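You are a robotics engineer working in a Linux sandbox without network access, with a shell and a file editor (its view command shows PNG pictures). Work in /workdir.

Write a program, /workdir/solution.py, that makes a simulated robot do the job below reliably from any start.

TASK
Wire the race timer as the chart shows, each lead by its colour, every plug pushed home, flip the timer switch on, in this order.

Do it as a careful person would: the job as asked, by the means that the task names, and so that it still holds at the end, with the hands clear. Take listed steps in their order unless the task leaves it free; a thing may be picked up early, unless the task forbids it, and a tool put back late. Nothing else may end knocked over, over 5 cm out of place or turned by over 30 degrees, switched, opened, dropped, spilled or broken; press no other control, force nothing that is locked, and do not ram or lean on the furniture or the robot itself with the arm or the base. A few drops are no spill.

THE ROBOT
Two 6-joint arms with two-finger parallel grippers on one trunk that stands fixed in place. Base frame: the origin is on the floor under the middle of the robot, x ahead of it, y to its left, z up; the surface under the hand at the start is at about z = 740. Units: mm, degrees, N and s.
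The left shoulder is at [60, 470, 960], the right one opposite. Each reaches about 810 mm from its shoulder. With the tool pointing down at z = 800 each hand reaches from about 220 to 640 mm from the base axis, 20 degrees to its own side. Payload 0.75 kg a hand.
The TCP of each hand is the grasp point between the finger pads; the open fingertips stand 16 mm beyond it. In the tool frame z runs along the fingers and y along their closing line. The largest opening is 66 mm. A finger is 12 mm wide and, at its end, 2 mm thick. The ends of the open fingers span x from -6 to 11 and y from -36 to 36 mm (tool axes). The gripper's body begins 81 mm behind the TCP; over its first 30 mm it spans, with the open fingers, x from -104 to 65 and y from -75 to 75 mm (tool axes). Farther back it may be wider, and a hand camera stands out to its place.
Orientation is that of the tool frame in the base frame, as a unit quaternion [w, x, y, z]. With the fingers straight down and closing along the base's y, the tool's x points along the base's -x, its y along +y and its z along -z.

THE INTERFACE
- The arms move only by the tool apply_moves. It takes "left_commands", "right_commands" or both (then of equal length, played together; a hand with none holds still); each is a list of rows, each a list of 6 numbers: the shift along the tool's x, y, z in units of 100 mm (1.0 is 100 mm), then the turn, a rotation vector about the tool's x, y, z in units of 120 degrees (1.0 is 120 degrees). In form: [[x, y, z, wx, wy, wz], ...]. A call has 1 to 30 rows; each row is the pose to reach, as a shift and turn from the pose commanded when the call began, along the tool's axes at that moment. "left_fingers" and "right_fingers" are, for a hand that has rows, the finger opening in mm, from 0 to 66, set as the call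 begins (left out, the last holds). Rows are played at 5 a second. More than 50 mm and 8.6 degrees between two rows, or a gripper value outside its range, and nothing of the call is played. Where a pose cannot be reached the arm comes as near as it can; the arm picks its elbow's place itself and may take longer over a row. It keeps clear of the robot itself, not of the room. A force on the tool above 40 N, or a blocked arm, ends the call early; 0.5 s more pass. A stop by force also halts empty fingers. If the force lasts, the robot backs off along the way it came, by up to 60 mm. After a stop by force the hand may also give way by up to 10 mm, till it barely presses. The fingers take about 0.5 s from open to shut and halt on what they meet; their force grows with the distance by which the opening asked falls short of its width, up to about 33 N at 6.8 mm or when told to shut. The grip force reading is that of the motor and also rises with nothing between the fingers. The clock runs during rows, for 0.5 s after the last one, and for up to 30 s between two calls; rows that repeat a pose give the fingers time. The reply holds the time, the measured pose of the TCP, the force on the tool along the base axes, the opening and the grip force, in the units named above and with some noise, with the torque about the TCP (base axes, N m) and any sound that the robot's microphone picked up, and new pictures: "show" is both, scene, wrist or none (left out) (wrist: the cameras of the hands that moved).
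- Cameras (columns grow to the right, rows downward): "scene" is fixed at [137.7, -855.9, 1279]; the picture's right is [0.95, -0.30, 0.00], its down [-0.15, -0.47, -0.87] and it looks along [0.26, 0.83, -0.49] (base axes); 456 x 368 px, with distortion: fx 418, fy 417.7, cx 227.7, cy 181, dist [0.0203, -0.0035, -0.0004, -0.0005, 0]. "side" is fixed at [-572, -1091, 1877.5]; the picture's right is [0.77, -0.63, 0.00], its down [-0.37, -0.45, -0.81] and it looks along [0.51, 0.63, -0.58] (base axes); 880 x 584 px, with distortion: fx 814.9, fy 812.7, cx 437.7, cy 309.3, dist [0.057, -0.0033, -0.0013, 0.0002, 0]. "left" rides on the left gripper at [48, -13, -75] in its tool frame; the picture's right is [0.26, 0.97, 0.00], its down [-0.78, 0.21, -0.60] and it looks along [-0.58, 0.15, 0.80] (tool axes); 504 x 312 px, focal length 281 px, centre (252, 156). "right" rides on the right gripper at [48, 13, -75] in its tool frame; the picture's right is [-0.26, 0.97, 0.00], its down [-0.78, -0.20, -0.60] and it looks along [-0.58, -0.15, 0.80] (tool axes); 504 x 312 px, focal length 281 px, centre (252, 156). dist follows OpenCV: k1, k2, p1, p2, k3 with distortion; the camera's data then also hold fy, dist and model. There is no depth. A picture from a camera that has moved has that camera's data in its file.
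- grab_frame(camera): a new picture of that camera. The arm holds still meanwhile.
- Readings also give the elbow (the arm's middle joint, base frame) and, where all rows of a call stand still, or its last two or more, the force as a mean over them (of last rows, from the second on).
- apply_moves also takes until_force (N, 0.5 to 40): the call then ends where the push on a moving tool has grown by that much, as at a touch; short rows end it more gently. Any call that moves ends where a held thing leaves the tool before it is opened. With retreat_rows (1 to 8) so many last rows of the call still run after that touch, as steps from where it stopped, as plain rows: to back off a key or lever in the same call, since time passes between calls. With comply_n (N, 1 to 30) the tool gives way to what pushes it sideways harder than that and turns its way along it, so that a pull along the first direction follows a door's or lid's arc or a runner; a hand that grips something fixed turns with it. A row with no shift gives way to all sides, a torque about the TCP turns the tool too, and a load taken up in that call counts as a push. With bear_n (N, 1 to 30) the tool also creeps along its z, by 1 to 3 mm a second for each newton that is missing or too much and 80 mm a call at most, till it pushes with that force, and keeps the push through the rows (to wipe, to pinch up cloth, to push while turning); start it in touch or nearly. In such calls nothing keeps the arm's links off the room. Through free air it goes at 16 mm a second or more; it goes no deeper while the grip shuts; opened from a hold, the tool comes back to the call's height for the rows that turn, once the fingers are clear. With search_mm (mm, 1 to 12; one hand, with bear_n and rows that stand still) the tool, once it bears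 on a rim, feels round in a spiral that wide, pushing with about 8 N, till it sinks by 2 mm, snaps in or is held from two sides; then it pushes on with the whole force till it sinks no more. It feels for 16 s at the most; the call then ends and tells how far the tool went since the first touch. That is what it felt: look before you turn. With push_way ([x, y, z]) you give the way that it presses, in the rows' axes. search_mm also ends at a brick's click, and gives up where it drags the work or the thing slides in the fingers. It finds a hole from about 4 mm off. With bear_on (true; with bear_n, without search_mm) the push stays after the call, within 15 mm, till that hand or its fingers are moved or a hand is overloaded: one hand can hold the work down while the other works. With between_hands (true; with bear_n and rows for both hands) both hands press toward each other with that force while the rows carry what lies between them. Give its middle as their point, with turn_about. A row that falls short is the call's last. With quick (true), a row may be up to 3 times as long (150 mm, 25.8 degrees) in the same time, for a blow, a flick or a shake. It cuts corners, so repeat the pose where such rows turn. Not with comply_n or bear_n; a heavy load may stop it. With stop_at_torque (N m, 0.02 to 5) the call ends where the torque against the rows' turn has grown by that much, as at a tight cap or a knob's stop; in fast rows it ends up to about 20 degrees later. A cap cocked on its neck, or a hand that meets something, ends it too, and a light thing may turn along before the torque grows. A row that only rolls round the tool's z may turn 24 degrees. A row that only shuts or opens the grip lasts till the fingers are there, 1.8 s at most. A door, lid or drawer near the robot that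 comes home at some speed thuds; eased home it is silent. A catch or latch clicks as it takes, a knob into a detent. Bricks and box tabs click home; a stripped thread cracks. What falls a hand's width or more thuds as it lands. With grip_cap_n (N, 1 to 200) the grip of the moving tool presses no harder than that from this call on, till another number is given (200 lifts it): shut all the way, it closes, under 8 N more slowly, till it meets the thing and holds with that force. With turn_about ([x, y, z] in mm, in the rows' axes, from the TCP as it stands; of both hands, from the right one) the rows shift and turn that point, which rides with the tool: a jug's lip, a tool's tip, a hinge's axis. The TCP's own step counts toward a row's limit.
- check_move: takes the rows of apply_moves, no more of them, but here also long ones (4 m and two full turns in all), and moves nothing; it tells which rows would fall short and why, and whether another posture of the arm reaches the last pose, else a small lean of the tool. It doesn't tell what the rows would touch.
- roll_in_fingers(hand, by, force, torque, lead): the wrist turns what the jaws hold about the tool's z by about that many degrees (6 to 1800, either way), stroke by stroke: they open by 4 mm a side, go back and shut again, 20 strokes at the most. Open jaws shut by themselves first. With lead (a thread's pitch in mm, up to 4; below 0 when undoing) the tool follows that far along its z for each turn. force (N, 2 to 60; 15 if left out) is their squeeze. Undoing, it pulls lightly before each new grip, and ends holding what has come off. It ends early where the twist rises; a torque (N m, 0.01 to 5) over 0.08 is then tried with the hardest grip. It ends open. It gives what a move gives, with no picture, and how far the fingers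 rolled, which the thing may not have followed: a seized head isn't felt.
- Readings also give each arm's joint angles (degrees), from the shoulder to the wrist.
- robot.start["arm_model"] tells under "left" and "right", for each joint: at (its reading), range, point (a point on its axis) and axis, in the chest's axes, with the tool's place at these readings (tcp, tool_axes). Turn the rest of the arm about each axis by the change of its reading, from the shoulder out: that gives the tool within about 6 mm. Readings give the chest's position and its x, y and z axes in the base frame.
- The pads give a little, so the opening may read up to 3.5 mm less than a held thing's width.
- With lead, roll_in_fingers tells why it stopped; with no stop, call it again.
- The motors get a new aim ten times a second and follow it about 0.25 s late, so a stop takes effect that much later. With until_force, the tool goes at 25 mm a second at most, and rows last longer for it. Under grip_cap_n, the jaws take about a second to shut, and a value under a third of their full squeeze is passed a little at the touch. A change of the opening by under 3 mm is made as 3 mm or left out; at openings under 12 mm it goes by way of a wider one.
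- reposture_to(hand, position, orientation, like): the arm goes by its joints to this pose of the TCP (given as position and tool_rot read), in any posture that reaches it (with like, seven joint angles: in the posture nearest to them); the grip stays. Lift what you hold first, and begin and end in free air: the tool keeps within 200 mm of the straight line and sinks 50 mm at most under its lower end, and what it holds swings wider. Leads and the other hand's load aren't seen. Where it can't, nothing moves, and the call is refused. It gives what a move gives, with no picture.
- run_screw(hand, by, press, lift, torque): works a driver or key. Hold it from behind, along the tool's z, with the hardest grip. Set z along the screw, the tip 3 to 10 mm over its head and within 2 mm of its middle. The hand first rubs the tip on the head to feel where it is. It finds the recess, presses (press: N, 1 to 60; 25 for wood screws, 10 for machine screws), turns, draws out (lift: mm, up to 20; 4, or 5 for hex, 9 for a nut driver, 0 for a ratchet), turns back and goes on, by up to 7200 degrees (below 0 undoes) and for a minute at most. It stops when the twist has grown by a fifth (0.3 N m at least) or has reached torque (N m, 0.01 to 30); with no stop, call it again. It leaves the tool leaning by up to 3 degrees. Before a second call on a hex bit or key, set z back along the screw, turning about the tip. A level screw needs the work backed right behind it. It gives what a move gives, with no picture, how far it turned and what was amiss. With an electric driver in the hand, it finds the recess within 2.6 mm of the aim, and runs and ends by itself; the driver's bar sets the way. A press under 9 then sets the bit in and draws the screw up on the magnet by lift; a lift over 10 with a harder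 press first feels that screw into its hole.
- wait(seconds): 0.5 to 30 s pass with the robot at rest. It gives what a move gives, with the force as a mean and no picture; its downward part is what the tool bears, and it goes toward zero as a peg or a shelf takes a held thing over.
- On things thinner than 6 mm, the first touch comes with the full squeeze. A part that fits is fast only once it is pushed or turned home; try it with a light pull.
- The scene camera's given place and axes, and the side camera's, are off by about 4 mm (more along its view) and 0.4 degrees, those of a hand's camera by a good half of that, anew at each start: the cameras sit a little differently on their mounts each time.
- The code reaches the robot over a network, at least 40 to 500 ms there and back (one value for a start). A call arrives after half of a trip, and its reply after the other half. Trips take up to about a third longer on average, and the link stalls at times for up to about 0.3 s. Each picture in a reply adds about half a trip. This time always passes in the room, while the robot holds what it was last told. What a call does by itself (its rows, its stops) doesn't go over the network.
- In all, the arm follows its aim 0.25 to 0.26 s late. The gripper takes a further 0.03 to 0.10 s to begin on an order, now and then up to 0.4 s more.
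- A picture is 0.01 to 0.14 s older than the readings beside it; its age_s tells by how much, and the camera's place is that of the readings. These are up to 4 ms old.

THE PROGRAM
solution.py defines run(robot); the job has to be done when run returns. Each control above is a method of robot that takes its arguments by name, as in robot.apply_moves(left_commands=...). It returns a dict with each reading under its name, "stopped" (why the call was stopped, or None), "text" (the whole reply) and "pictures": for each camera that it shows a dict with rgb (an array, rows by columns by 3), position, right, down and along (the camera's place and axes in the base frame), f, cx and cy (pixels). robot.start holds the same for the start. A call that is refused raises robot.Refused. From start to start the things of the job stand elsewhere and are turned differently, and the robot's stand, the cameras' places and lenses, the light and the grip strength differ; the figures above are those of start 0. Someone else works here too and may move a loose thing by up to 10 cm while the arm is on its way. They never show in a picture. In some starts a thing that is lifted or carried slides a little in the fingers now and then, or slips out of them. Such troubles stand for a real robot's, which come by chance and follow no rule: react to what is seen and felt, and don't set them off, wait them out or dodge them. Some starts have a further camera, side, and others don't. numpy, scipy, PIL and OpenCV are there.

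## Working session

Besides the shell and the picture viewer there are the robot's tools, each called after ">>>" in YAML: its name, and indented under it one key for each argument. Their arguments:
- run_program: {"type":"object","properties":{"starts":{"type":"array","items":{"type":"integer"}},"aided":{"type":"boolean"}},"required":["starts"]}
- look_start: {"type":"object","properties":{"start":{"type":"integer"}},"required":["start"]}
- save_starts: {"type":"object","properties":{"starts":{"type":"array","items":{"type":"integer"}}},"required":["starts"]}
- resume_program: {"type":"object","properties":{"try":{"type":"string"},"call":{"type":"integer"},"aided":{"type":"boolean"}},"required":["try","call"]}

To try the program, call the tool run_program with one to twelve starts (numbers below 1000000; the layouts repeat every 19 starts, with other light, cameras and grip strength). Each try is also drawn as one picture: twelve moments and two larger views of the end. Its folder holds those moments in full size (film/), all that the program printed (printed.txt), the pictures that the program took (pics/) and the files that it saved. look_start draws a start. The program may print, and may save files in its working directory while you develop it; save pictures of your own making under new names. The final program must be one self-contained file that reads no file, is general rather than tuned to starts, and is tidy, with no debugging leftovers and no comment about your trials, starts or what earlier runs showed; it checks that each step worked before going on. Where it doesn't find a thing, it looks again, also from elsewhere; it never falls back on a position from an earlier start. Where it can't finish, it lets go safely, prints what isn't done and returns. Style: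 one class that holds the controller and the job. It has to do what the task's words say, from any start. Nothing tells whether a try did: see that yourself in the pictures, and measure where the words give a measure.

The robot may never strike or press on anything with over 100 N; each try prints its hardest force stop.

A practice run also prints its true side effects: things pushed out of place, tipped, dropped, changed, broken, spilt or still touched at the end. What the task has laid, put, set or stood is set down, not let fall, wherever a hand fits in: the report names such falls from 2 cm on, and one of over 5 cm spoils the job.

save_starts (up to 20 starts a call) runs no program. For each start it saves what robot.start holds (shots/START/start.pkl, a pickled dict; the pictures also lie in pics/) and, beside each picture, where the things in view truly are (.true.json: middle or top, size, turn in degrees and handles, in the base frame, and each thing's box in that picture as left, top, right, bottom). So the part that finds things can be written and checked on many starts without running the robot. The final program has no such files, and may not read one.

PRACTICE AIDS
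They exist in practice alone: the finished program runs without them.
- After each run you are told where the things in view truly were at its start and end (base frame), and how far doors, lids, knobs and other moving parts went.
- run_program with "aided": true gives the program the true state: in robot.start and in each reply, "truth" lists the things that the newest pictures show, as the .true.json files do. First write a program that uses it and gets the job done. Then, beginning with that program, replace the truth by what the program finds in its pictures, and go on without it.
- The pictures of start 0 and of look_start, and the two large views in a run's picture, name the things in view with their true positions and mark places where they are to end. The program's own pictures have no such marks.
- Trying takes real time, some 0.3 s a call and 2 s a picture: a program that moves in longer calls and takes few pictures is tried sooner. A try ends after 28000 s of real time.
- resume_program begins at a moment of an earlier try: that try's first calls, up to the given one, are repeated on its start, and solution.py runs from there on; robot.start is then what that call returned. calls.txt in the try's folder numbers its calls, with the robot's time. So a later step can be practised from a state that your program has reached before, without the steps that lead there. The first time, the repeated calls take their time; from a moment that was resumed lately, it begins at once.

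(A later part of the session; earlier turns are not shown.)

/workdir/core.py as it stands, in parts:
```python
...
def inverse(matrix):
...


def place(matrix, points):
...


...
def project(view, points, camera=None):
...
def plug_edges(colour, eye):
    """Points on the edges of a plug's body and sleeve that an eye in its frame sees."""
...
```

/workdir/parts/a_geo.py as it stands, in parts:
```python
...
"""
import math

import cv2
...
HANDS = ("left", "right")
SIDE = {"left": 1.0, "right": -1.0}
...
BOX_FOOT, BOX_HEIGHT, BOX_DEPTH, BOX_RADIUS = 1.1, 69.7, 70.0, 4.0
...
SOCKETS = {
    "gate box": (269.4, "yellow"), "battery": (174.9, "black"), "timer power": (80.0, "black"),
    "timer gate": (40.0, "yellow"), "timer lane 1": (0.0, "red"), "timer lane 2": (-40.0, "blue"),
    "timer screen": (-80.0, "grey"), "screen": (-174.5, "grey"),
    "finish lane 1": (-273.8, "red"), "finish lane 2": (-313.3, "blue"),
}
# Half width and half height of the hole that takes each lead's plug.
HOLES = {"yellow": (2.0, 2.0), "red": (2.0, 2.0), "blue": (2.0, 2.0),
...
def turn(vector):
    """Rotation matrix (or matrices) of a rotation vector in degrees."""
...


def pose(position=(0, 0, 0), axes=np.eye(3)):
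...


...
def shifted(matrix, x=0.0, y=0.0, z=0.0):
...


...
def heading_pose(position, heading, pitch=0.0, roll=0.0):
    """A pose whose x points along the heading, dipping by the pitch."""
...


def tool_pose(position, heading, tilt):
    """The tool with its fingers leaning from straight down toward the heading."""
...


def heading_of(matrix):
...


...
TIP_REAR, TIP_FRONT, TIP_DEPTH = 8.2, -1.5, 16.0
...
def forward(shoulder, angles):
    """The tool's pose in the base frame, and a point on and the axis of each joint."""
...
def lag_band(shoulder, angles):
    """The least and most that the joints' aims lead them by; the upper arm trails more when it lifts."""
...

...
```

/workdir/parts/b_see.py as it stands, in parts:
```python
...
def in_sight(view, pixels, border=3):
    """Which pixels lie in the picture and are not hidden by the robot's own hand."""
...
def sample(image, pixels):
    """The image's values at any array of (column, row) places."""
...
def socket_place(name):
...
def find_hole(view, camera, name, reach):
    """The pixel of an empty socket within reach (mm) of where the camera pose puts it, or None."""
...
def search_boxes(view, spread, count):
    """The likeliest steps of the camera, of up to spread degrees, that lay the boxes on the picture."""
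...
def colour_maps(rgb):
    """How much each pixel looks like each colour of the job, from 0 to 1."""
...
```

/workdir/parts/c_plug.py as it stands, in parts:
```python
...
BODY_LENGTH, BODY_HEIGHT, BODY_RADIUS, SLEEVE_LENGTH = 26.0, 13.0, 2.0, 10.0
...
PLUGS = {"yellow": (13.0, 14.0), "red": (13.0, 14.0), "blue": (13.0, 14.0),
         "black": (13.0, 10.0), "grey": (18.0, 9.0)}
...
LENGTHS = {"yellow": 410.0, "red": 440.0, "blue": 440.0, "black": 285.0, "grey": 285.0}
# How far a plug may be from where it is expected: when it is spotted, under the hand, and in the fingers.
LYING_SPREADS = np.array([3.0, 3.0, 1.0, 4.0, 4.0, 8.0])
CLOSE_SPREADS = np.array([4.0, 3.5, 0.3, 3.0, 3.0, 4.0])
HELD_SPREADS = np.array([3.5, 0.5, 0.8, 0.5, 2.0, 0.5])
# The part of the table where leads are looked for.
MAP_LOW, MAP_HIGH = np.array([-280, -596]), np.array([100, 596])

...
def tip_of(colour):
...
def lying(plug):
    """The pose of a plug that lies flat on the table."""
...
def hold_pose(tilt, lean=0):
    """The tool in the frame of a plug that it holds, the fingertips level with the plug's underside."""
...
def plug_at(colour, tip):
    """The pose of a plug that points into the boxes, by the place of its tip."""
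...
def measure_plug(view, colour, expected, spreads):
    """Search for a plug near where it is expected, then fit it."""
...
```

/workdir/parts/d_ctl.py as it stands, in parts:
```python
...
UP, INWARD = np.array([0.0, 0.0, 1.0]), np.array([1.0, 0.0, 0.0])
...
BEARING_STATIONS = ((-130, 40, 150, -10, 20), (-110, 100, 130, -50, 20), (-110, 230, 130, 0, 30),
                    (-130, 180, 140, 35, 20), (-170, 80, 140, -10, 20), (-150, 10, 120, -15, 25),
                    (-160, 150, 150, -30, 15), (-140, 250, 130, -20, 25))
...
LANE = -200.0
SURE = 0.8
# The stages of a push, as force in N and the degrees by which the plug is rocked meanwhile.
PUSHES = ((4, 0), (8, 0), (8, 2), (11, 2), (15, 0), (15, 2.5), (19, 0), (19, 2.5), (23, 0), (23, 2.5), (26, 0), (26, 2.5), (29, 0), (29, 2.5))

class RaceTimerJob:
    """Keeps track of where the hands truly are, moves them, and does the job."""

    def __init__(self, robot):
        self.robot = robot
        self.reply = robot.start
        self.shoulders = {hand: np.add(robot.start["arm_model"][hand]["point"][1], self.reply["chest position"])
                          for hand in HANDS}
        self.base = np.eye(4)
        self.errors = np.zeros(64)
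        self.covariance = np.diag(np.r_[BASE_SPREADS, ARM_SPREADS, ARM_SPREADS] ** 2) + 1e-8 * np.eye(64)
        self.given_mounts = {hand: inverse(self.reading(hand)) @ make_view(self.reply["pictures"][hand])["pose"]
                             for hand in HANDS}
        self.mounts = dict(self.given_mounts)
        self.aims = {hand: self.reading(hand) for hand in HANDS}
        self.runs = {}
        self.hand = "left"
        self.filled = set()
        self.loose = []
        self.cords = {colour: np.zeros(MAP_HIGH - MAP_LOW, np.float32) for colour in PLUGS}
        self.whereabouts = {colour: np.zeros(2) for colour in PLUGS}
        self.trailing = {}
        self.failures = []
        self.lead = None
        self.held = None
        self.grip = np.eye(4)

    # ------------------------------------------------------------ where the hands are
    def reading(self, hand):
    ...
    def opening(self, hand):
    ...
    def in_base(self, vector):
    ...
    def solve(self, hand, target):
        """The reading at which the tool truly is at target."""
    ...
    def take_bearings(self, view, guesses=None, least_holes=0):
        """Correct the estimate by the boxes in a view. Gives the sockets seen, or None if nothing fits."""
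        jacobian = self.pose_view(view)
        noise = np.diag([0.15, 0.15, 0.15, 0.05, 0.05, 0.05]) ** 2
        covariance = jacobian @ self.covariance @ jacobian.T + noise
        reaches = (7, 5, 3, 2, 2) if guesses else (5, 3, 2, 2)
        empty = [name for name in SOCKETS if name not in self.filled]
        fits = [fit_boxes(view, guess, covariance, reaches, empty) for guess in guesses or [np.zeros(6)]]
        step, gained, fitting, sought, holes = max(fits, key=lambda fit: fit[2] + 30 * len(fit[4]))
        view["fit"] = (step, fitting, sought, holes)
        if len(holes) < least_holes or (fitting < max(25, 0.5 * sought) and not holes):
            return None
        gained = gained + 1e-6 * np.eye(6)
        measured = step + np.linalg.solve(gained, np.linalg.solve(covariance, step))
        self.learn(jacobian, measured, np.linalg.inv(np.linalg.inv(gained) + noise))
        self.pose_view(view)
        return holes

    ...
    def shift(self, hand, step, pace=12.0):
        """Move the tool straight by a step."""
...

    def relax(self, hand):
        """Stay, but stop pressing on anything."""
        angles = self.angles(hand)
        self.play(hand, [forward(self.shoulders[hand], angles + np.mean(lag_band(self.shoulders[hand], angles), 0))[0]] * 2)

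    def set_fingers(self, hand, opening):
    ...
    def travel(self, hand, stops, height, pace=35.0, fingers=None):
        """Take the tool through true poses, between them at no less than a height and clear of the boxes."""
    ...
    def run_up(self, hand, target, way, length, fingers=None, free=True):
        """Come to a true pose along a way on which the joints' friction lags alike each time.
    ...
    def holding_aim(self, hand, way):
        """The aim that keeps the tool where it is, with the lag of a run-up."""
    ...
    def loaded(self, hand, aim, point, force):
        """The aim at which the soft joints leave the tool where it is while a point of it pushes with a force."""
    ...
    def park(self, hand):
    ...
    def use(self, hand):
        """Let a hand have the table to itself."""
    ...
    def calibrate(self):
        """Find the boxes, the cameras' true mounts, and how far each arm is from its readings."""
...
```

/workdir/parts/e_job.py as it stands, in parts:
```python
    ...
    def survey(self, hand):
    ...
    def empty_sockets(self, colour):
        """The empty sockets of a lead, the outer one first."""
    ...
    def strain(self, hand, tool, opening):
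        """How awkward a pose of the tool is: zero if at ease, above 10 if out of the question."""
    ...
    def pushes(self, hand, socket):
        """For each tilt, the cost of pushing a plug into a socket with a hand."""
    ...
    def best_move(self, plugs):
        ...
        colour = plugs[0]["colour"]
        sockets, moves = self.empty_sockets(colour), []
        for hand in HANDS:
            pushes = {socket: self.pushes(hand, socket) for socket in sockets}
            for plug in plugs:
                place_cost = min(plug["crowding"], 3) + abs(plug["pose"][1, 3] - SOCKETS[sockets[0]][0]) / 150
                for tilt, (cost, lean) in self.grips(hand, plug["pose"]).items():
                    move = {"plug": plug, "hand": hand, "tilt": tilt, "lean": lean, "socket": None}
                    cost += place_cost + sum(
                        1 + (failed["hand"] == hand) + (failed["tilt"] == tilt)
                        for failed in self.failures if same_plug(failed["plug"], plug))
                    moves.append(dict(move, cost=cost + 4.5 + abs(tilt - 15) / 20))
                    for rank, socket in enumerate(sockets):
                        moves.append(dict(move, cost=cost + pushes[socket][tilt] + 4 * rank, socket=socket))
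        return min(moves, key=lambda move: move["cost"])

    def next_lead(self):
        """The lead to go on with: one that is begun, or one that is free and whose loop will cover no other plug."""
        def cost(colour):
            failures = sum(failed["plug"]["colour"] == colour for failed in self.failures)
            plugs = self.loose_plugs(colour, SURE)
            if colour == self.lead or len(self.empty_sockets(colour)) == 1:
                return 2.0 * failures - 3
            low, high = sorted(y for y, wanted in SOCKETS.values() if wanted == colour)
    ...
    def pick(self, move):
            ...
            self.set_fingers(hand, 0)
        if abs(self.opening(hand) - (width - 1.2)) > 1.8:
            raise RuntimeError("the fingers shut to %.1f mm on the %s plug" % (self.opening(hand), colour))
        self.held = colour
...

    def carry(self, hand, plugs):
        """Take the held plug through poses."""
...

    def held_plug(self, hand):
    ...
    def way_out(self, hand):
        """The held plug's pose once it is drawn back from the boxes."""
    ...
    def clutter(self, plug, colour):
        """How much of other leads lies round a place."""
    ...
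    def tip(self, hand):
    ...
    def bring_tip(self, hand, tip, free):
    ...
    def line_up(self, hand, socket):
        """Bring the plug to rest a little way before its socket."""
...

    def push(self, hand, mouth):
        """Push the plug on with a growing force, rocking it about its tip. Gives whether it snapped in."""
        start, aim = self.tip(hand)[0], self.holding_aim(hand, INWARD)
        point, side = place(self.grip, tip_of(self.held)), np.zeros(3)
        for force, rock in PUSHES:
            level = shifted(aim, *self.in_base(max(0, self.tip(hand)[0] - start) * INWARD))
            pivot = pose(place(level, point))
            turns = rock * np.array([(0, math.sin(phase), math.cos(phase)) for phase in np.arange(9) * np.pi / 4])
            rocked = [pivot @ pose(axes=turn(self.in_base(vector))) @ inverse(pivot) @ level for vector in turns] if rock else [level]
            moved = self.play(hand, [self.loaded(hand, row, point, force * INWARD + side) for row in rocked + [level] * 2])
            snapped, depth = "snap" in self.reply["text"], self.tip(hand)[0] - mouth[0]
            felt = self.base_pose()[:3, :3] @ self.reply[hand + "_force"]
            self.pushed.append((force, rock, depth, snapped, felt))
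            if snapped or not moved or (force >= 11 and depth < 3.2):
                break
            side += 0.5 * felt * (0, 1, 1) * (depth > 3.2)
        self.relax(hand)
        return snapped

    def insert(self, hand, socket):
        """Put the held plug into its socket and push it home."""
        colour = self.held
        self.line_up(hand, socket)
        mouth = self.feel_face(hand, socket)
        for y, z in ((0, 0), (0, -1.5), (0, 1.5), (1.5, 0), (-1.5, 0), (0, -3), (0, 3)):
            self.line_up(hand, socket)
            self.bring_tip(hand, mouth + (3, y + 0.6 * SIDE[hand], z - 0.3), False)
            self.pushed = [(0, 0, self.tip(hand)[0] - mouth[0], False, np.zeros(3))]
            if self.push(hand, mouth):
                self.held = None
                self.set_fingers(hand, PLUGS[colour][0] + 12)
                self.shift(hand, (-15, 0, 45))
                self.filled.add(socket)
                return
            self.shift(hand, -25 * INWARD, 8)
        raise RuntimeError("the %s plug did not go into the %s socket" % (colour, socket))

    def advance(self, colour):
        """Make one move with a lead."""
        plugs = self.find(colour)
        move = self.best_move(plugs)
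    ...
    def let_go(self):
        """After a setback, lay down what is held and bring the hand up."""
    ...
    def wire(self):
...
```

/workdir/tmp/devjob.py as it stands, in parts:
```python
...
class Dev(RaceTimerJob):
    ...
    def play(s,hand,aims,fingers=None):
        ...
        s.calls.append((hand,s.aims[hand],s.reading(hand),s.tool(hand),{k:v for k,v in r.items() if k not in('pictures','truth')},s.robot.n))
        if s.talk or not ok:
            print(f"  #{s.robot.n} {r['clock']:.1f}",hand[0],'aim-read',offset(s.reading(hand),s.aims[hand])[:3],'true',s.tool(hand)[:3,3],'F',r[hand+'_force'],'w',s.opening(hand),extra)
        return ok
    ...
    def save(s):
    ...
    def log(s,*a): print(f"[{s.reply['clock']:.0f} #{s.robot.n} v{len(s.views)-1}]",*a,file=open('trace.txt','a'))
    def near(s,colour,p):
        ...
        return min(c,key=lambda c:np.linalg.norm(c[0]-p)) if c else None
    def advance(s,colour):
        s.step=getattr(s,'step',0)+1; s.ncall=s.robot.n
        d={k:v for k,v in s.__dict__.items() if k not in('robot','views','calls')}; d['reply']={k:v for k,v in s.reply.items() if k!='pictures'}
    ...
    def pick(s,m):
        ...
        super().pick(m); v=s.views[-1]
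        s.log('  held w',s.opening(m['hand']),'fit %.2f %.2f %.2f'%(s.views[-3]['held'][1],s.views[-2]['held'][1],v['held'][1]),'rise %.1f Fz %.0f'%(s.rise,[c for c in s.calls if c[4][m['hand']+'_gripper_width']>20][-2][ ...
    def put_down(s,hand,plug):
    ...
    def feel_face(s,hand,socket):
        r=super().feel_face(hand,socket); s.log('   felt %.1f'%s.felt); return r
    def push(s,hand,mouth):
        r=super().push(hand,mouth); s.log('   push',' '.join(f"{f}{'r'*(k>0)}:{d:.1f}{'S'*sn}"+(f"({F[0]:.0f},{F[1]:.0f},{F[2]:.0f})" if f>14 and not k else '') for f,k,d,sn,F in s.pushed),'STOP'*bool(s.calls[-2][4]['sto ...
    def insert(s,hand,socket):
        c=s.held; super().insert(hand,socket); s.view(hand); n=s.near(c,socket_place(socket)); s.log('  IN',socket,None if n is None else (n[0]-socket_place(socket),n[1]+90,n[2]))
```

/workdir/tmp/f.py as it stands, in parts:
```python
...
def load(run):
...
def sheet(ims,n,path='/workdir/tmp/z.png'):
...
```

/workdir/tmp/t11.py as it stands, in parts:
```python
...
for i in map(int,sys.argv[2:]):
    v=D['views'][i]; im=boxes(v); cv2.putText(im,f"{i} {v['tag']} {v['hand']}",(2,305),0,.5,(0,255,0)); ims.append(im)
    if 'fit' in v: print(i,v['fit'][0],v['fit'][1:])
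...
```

```bash
cd /workdir/tmp; export OMP_NUM_THREADS=1 OPENBLAS_NUM_THREADS=1; cat > t13.py <<'E'
from f import *
D=load(sys.argv[1]); ims=[]; col=sys.argv[2]
for i in map(int,sys.argv[3:]):
    v=D['views'][i]; im=(255*(v['rgb']/255.)**.7).astype(np.uint8); cv2.putText(im,f"{i} {v['tag']} {v['hand']}",(2,305),0,.5,(0,255,0)); ims.append(im)
    if 'held' in v:
        P=v['held'][0]
        for u in project(v,place(P,plug_edges(col,place(inverse(P),v['pose'][:3,3]))[0][::3])): cv2.circle(im,tuple(np.round(u).astype(int)),0,(255,0,255),-1)
    print(i,'fit %.2f'%v['held'][1] if 'held' in v else '',[(np.array(c['centre'])-D['O'],c['yaw']+90,c['tilt']) for c in v['truth'] or [] if c['name']==col+' plug'])
sheet(ims,3)
E
python t13.py 017_start3 grey 38 39 40 41 42 43 | sed 's/array//g; s/  */ /g'
```

```text
38 fit 0.84 [(([-91., 446., 43.]), 74.0, 89), (([-160., 185., 6.]), 255.0, 90)]
39 fit 0.55 [(([-199., -66., 10.]), 138.0, 90), (([-112., 43., 9.]), 178.0, 90)]
40 [(([-199., -66., 10.]), 138.0, 90), (([-112., 43., 9.]), 178.0, 90)]
41 [(([-199., -66., 10.]), 138.0, 90), (([-112., 43., 9.]), 178.0, 90)]
42 fit 0.80 [(([-199., -66., 10.]), 138.0, 90), (([-112., 43., 9.]), 178.0, 90)]
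43 fit 0.65 [(([-199., -66., 10.]), 138.0, 90), (([-112., 43., 9.]), 178.0, 90)]
```

View /workdir/tmp/z.png

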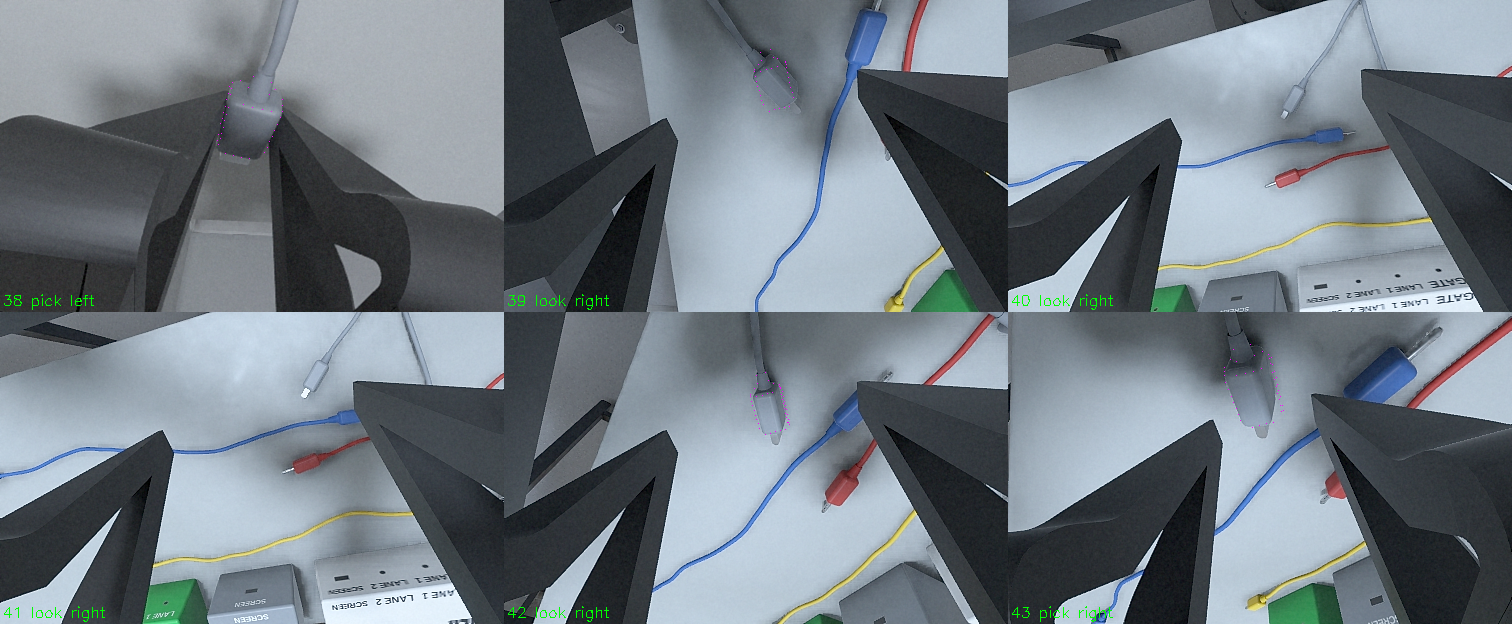

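```bash
cd /workdir; python - <<'E'
p='parts/a_geo.py'; s=open(p).read()
s=s.replace('''# Half width and half height of the hole''','''# The switch's knob: its x, the y at which it is on, and the height at which a fingertip passes the box's top.
SWITCH_X, SWITCH_ON, SWITCH_HEIGHT = 48.0, -62.0, 73.0
# Half width and half height of the hole''')
open(p,'w').write(s)

p='parts/b_see.py'; s=open(p).read()
s+='''

def find_knob(view):
    """The y of the switch's red knob, or None."""
    ys = np.arange(SWITCH_ON - 16, SWITCH_ON + 32, 0.5)
    pixels = project(view, np.c_[np.full(len(ys), SWITCH_X - 5), ys, np.full(len(ys), BOX_HEIGHT + 7)])
    red = sample(colour_maps(view["rgb"])["red"], pixels) > 0.5
    return ys[red].mean() if in_sight(view, pixels).all() and 14 < red.sum() < 40 else None
'''
open(p,'w').write(s)

p='parts/d_ctl.py'; s=open(p).read()
s=s.replace('''max(fits, key=lambda fit: fit[2] + 30 * len(fit[4]))
        view["fit"] = (step, fitting, sought, holes)
        if len(holes) < least_holes or (fitting < max(25, 0.5 * sought) and not holes):
            return None
''','''max(fits, key=lambda fit: fit[2] / max(1, fit[3]) + 0.06 * len(fit[4]))
        view["fit"] = (step, fitting, sought, holes)
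        least_fitting = 0.6 * sought if guesses else 0.3 * sought if holes else max(25, 0.5 * sought)
        if len(holes) < least_holes or fitting < least_fitting:
            return None
''')
a=s.index('        for hand in HANDS:\n            self.use(hand)\n            fitted = 0')
s=s[:a]+'''        for hand in HANDS:
            self.use(hand)
            self.find_boxes(hand)
            self.survey(hand)

    def find_boxes(self, hand):
        """Look at the boxes from one side and another until four views agree."""
        unbiased, fitted, missed = (self.errors.copy(), self.covariance.copy()), 0, 0
        for x, y, z, heading, tilt in 3 * BEARING_STATIONS:
            self.travel(hand, [tool_pose((x, SIDE[hand] * y, z), SIDE[hand] * heading, tilt)], 120)
            view = self.view(hand)
            guesses = search_boxes(view, 5, 2) if fitted else search_boxes(view, 14, 4)
            found = self.take_bearings(view, guesses, 1 if fitted else 2) is not None
            fitted, missed = fitted + found, missed + (fitted > 0 and not found)
            if fitted == 4:
                return
            if missed > 2 * fitted:
                (self.errors, self.covariance), fitted, missed = map(np.copy, unbiased), 0, 0
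        if fitted < 2:
            raise RuntimeError("the %s hand's camera did not find the boxes" % hand)
'''
s=s.replace('''    def relax(self, hand):
        """Stay, but stop pressing on anything."""
        angles = self.angles(hand)
        self.play(hand, [forward(self.shoulders[hand], angles + np.mean(lag_band(self.shoulders[hand], angles), 0))[0]] * 2)
''','''    def neutral_aim(self, hand, reading):
        """The aim for a reading when friction pulls neither way."""
        angles = self.angles(hand, reading)
        return forward(self.shoulders[hand], angles + np.mean(lag_band(self.shoulders[hand], angles), 0))[0]

    def relax(self, hand):
        """Stay, but stop pressing on anything."""
        self.play(hand, [self.neutral_aim(hand, self.reading(hand))] * 2)
''')
a=s.index('# The stages of a push'); b=s.index('\n\nclass Race')
s=s[:a]+'''# The forces of a push in N, and the turns through which the plug is rocked under each of them.
PUSH_FORCES = (10, 14, 18, 21, 24)
ROCKING = 2.5 * np.array([(0, math.sin(phase), math.cos(phase)) for phase in np.arange(9) * np.pi / 4] + [(0, 0, 0)] * 2)
'''+s[b:]
s=s.replace('''        self.lead = None
''','''        self.lead = None
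        self.tipping = 1.0
        self.switched = False
''')
open(p,'w').write(s)

p='parts/e_job.py'; s=open(p).read()
s=s.replace('''                place_cost = min(plug["crowding"], 3) + abs(plug["pose"][1, 3] - SOCKETS[sockets[0]][0]) / 150
''','''                way = SOCKETS[sockets[0]][0] - plug["pose"][1, 3]
                doubling_back = np.clip(-way * plug["pose"][1, 0] / 100, 0, 2)
                place_cost = min(plug["crowding"], 3) + abs(way) / 150 + doubling_back
''')
s=s.replace('''        if abs(self.opening(hand) - (width - 1.2)) > 1.8:
''','''        if width > BODY_HEIGHT and abs(self.opening(hand) - (BODY_HEIGHT - 1.2)) < 1.5:
            self.tip_over(hand, colour)
            raise RuntimeError("the %s plug stood on its narrow side" % colour)
        if abs(self.opening(hand) - (width - 1.2)) > 1.8:
''')
s=s.replace('''    def carry(''','''    def tip_over(self, hand, colour):
        """Lay a plug that is held by its wide sides down on one of these: on the other one the next time."""
        start, options = self.way_out(hand), []
        for x, swing, roll in itertools.product((start[0, 3], LANE + 50), (0, -30, 30), (-42, 42)):
            plug = heading_pose((x, start[1, 3], 13), heading_of(start) + swing, 0, roll)
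            cost = self.strain(hand, plug @ inverse(self.grip), 22) + self.clutter(plug, colour) / 2
            options.append((cost + abs(swing) / 40 + abs(x - start[0, 3]) / 60 + 4 * (roll * self.tipping > 0), roll, plug))
        _, self.tipping, plug = min(options, key=lambda option: option[0])
        self.shift(hand, 25 * UP)
        self.carry(hand, [shifted(plug, z=22)])
        self.run_up(hand, plug @ inverse(self.grip), -UP, 22, free=False)
        self.relax(hand)
        self.set_fingers(hand, BODY_HEIGHT + 8)
        self.shift(hand, -35 * np.sign(self.tipping) * lying(plug)[:3, 1] + 6 * UP, 8)
        self.shift(hand, 60 * UP, 15)
        self.loose = [other for other in self.loose if other["colour"] != colour]
        self.whereabouts[colour] = plug[:2, 3]

    def carry(''')
a=s.index('    def push('); b=s.index('    def advance(')
s=s[:a]+'''    def push(self, hand, mouth):
        """Push the plug on with a growing force. Gives whether its pin went in, and whether it snapped home.

        The joints' friction takes up much of a steady push, so the plug is rocked about its tip meanwhile.
        """
        point, lift = place(self.grip, tip_of(self.held)), 0.0
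        self.pushed = []
        for force in PUSH_FORCES:
            plug = plug_at(self.held, mouth + (self.tip(hand)[0] - mouth[0]) * INWARD)
            level = self.neutral_aim(hand, self.solve(hand, plug @ inverse(self.grip)))
            pivot = pose(place(level, point))
            rocked = [pivot @ pose(axes=turn(self.in_base(vector))) @ inverse(pivot) @ level for vector in self.rocking]
            moved = self.play(hand, [self.loaded(hand, aim, point, (force, 0, lift)) for aim in rocked])
            snapped, entered = "snap" in self.reply["text"], self.tip(hand)[0] > mouth[0] + 3.2
            sunk = mouth[2] - self.held_plug(hand)[2, 3]
            self.pushed.append((force, self.tip(hand)[0] - mouth[0], snapped, sunk, self.reply[hand + "_force"]))
            if snapped or not moved or abs(sunk) > 5 or (force > PUSH_FORCES[0] and not entered):
                break
            lift += sunk
        self.relax(hand)
        return entered, snapped

    def release_at(self, hand, socket):
        colour, self.held = self.held, None
        self.set_fingers(hand, PLUGS[colour][0] + 12)
        self.shift(hand, (-15, 0, 45))
        self.filled.add(socket)

    def insert(self, hand, socket):
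        """Put the held plug into its socket and push it home."""
        colour = self.held
        self.line_up(hand, socket)
        mouth = self.feel_face(hand, socket)
        for y, z in ((0, 0), (0, -1.8), (0, 1.8), (1.8, 0), (-1.8, 0)):
            self.line_up(hand, socket)
            aimed = mouth + (0, y, z - 0.4)
            self.bring_tip(hand, aimed + (3, 0.6 * SIDE[hand], 0), False)
            point = place(self.grip, tip_of(colour))
            self.play(hand, [self.loaded(hand, self.holding_aim(hand, INWARD), point, force * INWARD) for force in (3, 6, 8, 8)])
            entered, snapped = self.push(hand, aimed)
            if snapped:
                self.release_at(hand, socket)
                return
            self.shift(hand, -25 * INWARD, 8)
            if entered:
                break
        raise RuntimeError("the %s plug did not go home in the %s socket" % (colour, socket))

'''+s[b:]
s+='''
    # ------------------------------------------------------------ checking, and the switch

    def easiest_push(self, socket):
        """The hand and the tilt that suit a socket best."""
        return min((cost + 2 * (hand != self.hand), hand, tilt) for hand in HANDS
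                   for tilt, cost in self.pushes(hand, socket).items())[1:]

    def standing_out(self, socket):
        """How far the plug of a socket is from home: infinite if the socket is empty, None if that is not seen."""
        colour, (hand, tilt) = SOCKETS[socket][1], self.easiest_push(socket)
        home = plug_at(colour, socket_place(socket) + PLUGS[colour][1] * INWARD)
        self.use(hand)
        for back, rise in ((25, 50), (10, 60), (45, 45)):
            self.travel(hand, [shifted(home @ hold_pose(min(tilt, 20)), x=-back, z=rise)], 95, fingers=50)
            view = self.view(hand, 3)
            self.take_bearings(view)
            plug, fitting = measure_plug(view, colour, shifted(home, x=-2), SEATED_SPREADS)
            view["held"] = (plug, fitting)
            if fitting > 0.55:
                return home[0, 3] - plug[0, 3]
            if find_hole(view, view["pose"], socket, 2) is not None:
                return np.inf
        return None

    def reseat(self, socket, gap):
        """Take hold of a plug that stands out of its socket, and push it home."""
        colour, (hand, tilt) = SOCKETS[socket][1], self.easiest_push(socket)
        tool = plug_at(colour, socket_place(socket) + (PLUGS[colour][1] - gap) * INWARD) @ hold_pose(tilt)
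        self.run_up(hand, shifted(tool, z=25), -UP, 30, fingers=PLUGS[colour][0] + 13)
        self.run_up(hand, tool, -UP, 30, free=False)
        self.set_fingers(hand, 0)
        self.held, self.grip = colour, inverse(hold_pose(tilt))
        self.push(hand, self.tip(hand) * (0, 1, 1))
        self.release_at(hand, socket)

    def inspect(self):
        """Look at each plug, and push it home if it stands out. A socket that is not right counts as empty again."""
        for socket in sorted(self.filled, key=lambda name: -SIDE[self.hand] * SOCKETS[name][0]):
            gap = self.standing_out(socket)
            for _ in range(2):
                if gap is not None and 2.5 < gap < np.inf:
                    self.reseat(socket, gap)
                    gap = self.standing_out(socket)
            if gap is not None and gap > 2.5:
                self.filled.remove(socket)
                self.whereabouts[SOCKETS[socket][1]] = np.array([-60.0, SOCKETS[socket][0]])

    def look_at_switch(self, hand):
        for x, y, z, tilt in ((-60, 0, 125, 25), (-40, 15, 140, 30), (-90, -15, 130, 20)):
            self.travel(hand, [tool_pose((x, SWITCH_ON + y, z), 0, tilt)], 120, fingers=66)
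            view = self.view(hand, 3)
            knob = find_knob(view) if self.take_bearings(view) is not None else None
            if knob is not None:
                return knob
        raise RuntimeError("the switch is not in sight")

    def switch_on(self):
        """Set the open fingers down round the switch's knob and slide it over with one of them."""
        options = []
        for hand, heading, tilt in itertools.product(HANDS, (0, 10, 20), (20, 28, 36, 44, 52)):
            tool = tool_pose((0, 0, 0), -SIDE[hand] * heading, tilt)
            tool[:3, 3] = (SWITCH_X - 2, SWITCH_ON, SWITCH_HEIGHT) - place(tool, (TIP_REAR, 0, TIP_DEPTH))
            options.append((self.strain(hand, shifted(tool, y=15, z=25), 32) + heading / 15 + tilt / 30, hand, tool))
        _, hand, tool = min(options, key=lambda option: option[0])
        self.use(hand)
        knob = self.look_at_switch(hand)
        for most in (8, 12, 16, 16):
            if knob < SWITCH_ON + 2:
                break
            self.travel(hand, [shifted(tool, y=knob - SWITCH_ON, z=45)], 125)
            self.run_up(hand, shifted(tool, y=knob - SWITCH_ON, z=25), -UP, 25, fingers=32)
            self.run_up(hand, shifted(tool, y=knob - SWITCH_ON), -UP, 25, free=False)
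            self.shift(hand, (0, SWITCH_ON - knob - 10, 0), 5)
            aim = self.aims[hand]
            for force in range(2, most + 1, 2):
                self.play(hand, [self.loaded(hand, aim, (0, 0, 10), (0, -force, 0))] * 2)
                if self.tool(hand)[1, 3] < tool[1, 3] - 17:
                    break
            self.relax(hand)
            self.shift(hand, (0, 7, 0))
            self.shift(hand, 45 * UP)
            knob = self.look_at_switch(hand)
        self.switched = knob < SWITCH_ON + 2

    def do_job(self):
        try:
            self.calibrate()
            for _ in range(3):
                self.wire()
                self.inspect()
                if len(self.filled) == len(SOCKETS):
                    self.switch_on()
                    break
        except (RuntimeError, self.robot.Refused) as trouble:
            print("Stopped:", trouble)
            self.let_go()
        self.park(self.hand)
        undone = ["plug in the %s socket" % name for name in SOCKETS if name not in self.filled]
        undone += [] if self.switched else ["switch on"]
        print("Not done: " + ", ".join(undone) if undone else "All leads are plugged in and the timer is on.")
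'''
open(p,'w').write(s)

p='parts/a_geo.py'; s=open(p).read()
s=s.replace("import math\n","import itertools\nimport math\n")
open(p,'w').write(s)
p='parts/c_plug.py'; s=open(p).read()
s=s.replace("when it is spotted, under the hand, and in the fingers.","when spotted, under the hand, in the fingers, in a socket.")
s=s.replace('''0.5, 2.0, 0.5])
''','''0.5, 2.0, 0.5])
SEATED_SPREADS = np.array([4.0, 0.8, 0.4, 2.0, 2.0, 2.0])
''')
open(p,'w').write(s)

p='tmp/devjob.py'; s=open(p).read()
a=s.index('    def push'); b=s.index('    def insert')
s=s[:a]+'''    def push(s,hand,mouth):
        s.npush=getattr(s,'npush',0)+1; kind='AB'[(s.npush+int(s.robot.start['left_position'][0]*10))%2]
        ph=np.arange(9)*np.pi/4
        s.rocking=ROCKING if kind=='A' else np.array([(3*np.sin(p),0,2.5*np.cos(p)) for p in ph]+[(0,0,0)]*2)
        d0=s.tip(hand)[0]-mouth[0]
        r=super().push(hand,mouth); s.log('   push',kind,'%.1f'%d0,' '.join(f"{f}:{d:.1f}{'S'*sn}({sk:.1f},{F[0]:.0f})" for f,d,sn,sk,F in s.pushed),'STOP'*bool(s.calls[-2][4]['stopped'])); return r
    def tip_over(s,hand,colour):
        super().tip_over(hand,colour); s.log('  tipped',s.tipping,s.whereabouts[colour])
    def standing_out(s,socket):
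        r=super().standing_out(socket); v=s.views[-1]; n=s.near(SOCKETS[socket][1],socket_place(socket)); s.log('CHECK',socket,r and round(r,1),'fit %.2f'%v['held'][1],None if n is None else n[0]-socket_place(socket)); return r
    def look_at_switch(s,hand):
        r=super().look_at_switch(hand); s.log('KNOB',hand,'%.1f'%r,[t['now'] for t in s.robot.truth or [] if 'switch' in t['name']]); return r
'''+s[b:]
s=s.replace("        if s.talk or not ok:\n            print(f","        if s.talk or not ok:\n            s.log(f").replace(""",s.opening(hand),extra)""",""",s.opening(hand),(r['stopped'] or '')[:90])""")
s=s.replace("s.step=getattr(s,'step',0)+1;","s.step=getattr(s,'step',0)+1; assert s.step<=getattr(s,'limit',99);")
open(p,'w').write(s)
E
./build.sh; cat > solution.py <<'E'
import sys; sys.path.insert(0,'/workdir/tmp')
from devjob import *
def run(robot):
    j=Dev(robot,'/workdir/runs/017_start3/s5.pkl'); j.tipping=1.0; j.switched=False
    try:
        for _ in range(4):
            j.lead='grey'
            try: j.advance(j.lead)
            except RuntimeError as e: j.let_go()
            if not j.empty_sockets('grey'): break
        j.inspect(); j.switch_on()
    finally: j.save()
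E
python -c "import core"
```

```text
(no output)
```

>>> resume_program:
  try: "017_start3"
  call: 122
  aided: true

```text
start 3: the program crashed; ended at 423 s after 67 calls; force stops 1, the hardest at 40 N; side effects: race grey lead b is still touched; picture: runs/018_start3/film.png
truly, at the start (base frame, mm): red lead middle [321.0, 150.0, 743.0]; red plug middle [287.0, 360.0, 746.0], turned 5.0 degrees; red plug middle [363.0, -58.0, 746.0], turned -169.0 degrees; black lead middle [263.0, -133.0, 743.0]; black plug middle [248.0, 3.0, 746.0], turned 6.0 degrees; black plug middle [278.0, -269.0, 746.0], turned -174.0 degrees; grey lead middle [354.0, 353.0, 743.0]; grey plug middle [387.0, 484.0, 746.0], turned -16.0 degrees; grey plug middle [320.0, 221.0, 746.0], turned 164.0 degrees; blue lead middle [313.0, -215.0, 743.0]; blue plug middle [326.0, -1.0, 746.0], turned -3.0 degrees; blue plug middle [300.0, -428.0, 746.0], turned 177.0 degrees; yellow lead middle [446.0, -89.0, 743.0]; yellow plug middle [442.0, 109.0, 746.0], turned 1.0 degrees; yellow plug middle [451.0, -288.0, 746.0], turned -179.0 degrees; timer switch middle [528.0, -12.0, 816.0], slid to 0.0 (shut 0.0, open 15.0)
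truly, at the end (base frame, mm): red lead middle [320.0, 150.0, 743.0]; red plug middle [287.0, 360.0, 746.0], turned 5.0 degrees; red plug middle [368.0, -58.0, 746.0], turned -171.0 degrees; black lead middle [394.0, 154.0, 774.0]; black plug middle [467.0, 210.0, 780.0], turned -90.0 degrees; black plug middle [467.0, 115.0, 780.0], turned -90.0 degrees; grey lead middle [347.0, -123.0, 762.0]; grey plug middle [314.0, -189.0, 751.0], turned 96.0 degrees; grey plug middle [457.0, -136.0, 781.0], turned -91.0 degrees; blue lead middle [317.0, -216.0, 743.0]; blue plug middle [318.0, -5.0, 746.0], turned 7.0 degrees; blue plug middle [300.0, -429.0, 746.0], turned 177.0 degrees; yellow lead middle [446.0, -89.0, 743.0]; yellow plug middle [442.0, 109.0, 746.0], turned 1.0 degrees; yellow plug middle [451.0, -288.0, 746.0], turned -179.0 degrees; timer switch middle [528.0, -12.0, 816.0], slid to 0.0 (shut 0.0, open 15.0)
truly, parts that move: timer switch slides from 0 (shut) to 15 (open) mm: 0 at the start, 0 to 0 on the way, 0 at the end
Traceback (most recent call last):
  File "solution.py", line 8, in run
    try: j.advance(j.lead)
         ~~~~~~~~~^^^^^^^^
  File "/workdir/tmp/devjob.py", line 54, in advance
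    try: super().advance(colour)
         ~~~~~~~~~~~~~~~^^^^^^^^
  File "/workdir/core.py", line 1478, in advance
    self.insert(hand, socket)
    ~~~~~~~~~~~^^^^^^^^^^^^^^
  File "/workdir/tmp/devjob.py", line 84, in insert
    c=s.held; super().insert(hand,socket); s.view(hand); n=s.near(c,socket_place(socket)); s.log('  IN',socket,None if n is None else (n[0]-socket_place(socket),n[1]+90,n[2]))
              ~~~~~~~~~~~~~~^^^^^^^^^^^^^
  File "/workdir/core.py", line 1459, in insert
    raise RuntimeError("the %s plug did not go home in the %s socket" % (colour, socket))
RuntimeError: the grey plug did not go home in the screen socket

During handling of the above exception, another exception occurred:

Traceback (most recent call last):
  File "solution.py", line 9, in run
    except RuntimeError as e: j.let_go()
                              ~~~~~~~~^^
  File "/workdir/core.py", line 1487, in let_go
    self.carry(hand, [plug])
    ~~~~~~~~~~^^^^^^^^^^^^^^
  File "/workdir/core.py", line 1306, in carry
    self.travel(hand, tools, min(tool[2, 3] for tool in tools), 22)
    ~~~~~~~~~~~^^^^^^^^^^^^^^^^^^^^^^^^^^^^^^^^^^^^^^^^^^^^^^^^^^^^
  File "/workdir/core.py", line 1018, in travel
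    self.follow(hand, path[1:], fingers)
    ~~~~~~~~~~~^^^^^^^^^^^^^^^^^^^^^^^^^
  File "/workdir/core.py", line 979, in follow
    raise RuntimeError("the %s arm was stopped on its way" % hand)
RuntimeError: the right arm was stopped on its way
```

```bash
cd /workdir; ls; ls parts tmp | head -80; wc -l parts/*; cat solution.py; cat build.sh; grep -v sight runs/018_start3/trace.txt | sed 's/array//g; s/  */ /g' | cut -c1-260
```

```text
__pycache__
build.sh
core.py
old
parts
pics
runs
shots
solution.py
start0
tmp
parts:
a_geo.py
b_see.py
c_plug.py
d_ctl.py
e_job.py

tmp:
__pycache__
a.py
b.py
ba.py
c.py
crop.py
d.py
dev.py
devjob.py
e.py
f.py
fit.py
g.py
g2.py
geo.py
h.py
i.py
j.py
kin.py
lay.py
m.png
mont.py
plot.py
res.pkl
res2.pkl
rows.pkl
sheet.py
sheet0.png
sheet12.png
sheet18.png
sheet6.png
t1.py
t10.py
t11.py
t12.py
t13.py
t2.py
t3.py
t4.py
t5.py
t6.py
t7.py
t8.py
t9.py
tr.py
v.py
views.pkl
z.png
zoom.py
  200 parts/a_geo.py
  338 parts/b_see.py
  227 parts/c_plug.py
  329 parts/d_ctl.py
  512 parts/e_job.py
 1606 total
import sys; sys.path.insert(0,'/workdir/tmp')
from devjob import *
def run(robot):
    j=Dev(robot,'/workdir/runs/017_start3/s5.pkl'); j.tipping=1.0; j.switched=False
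    try:
        for _ in range(4):
            j.lead='grey'
            try: j.advance(j.lead)
            except RuntimeError as e: j.let_go()
            if not j.empty_sockets('grey'): break
        j.inspect(); j.switch_on()
    finally: j.save()
#!/bin/bash
cd /workdir; cat parts/[a-z]_*.py > core.py
[270 #122 v-1] STEP 6 grey
[274 #124 v0] pick right t 14 lean 0 -> screen cost 2.9 q 0.81 crowd 0.0 [-195.9 -64.3] -36
[318 #141 v2] tipped 42 [-150. -66.]
[318 #141 v2] SETBACK the grey plug stood on its narrow side
[322 #144 v2] STEP 7 grey
[327 #146 v3] pick right t 14 lean 0 -> screen cost 2.0 q 0.85 crowd 0.6 [-141.3 -90.9] 42
[341 #152 v5] SETBACK the fingers came down on something at the grey plug
[346 #155 v5] STEP 8 grey
[346 #155 v5] pick right t 20 lean 0 -> screen cost 3.8 q 0.90 crowd 1.3 [-134.4 -25.8] 73
[362 #164 v8] held w 16.9 fit 0.91 0.75 0.84 rise 3.3 Fz 7 grip [-7.9 -3.4 -0. ] truth (([-140., -28., 42.]), -20.0, 87)
[362 #164 v8] draw [-156.4 177.1] [([-200. , -87.7]), ([-200. , -254.5])] -> [-173.8 29.3]
[393 #176 v12] felt 0.1
[418 #186 v13] push A 1.8 10:6.5(0.9,-10) 14:6.8(1.0,-20) 18:6.8(1.0,-24) 21:6.9(1.1,-28) 24:6.9(1.1,-31) 
[420 #187 v13] SETBACK the grey plug did not go home in the screen socket
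[422 #189 v13] #189 422.4 r aim-read [0. 0. 0.] true [ -21.4 -172.1 58. ] F [-9.6, -3.7, 3.3] w 17.1 stopped in row 3 (right hand): the force on the tool passed its limit at 40 N (the reading
```

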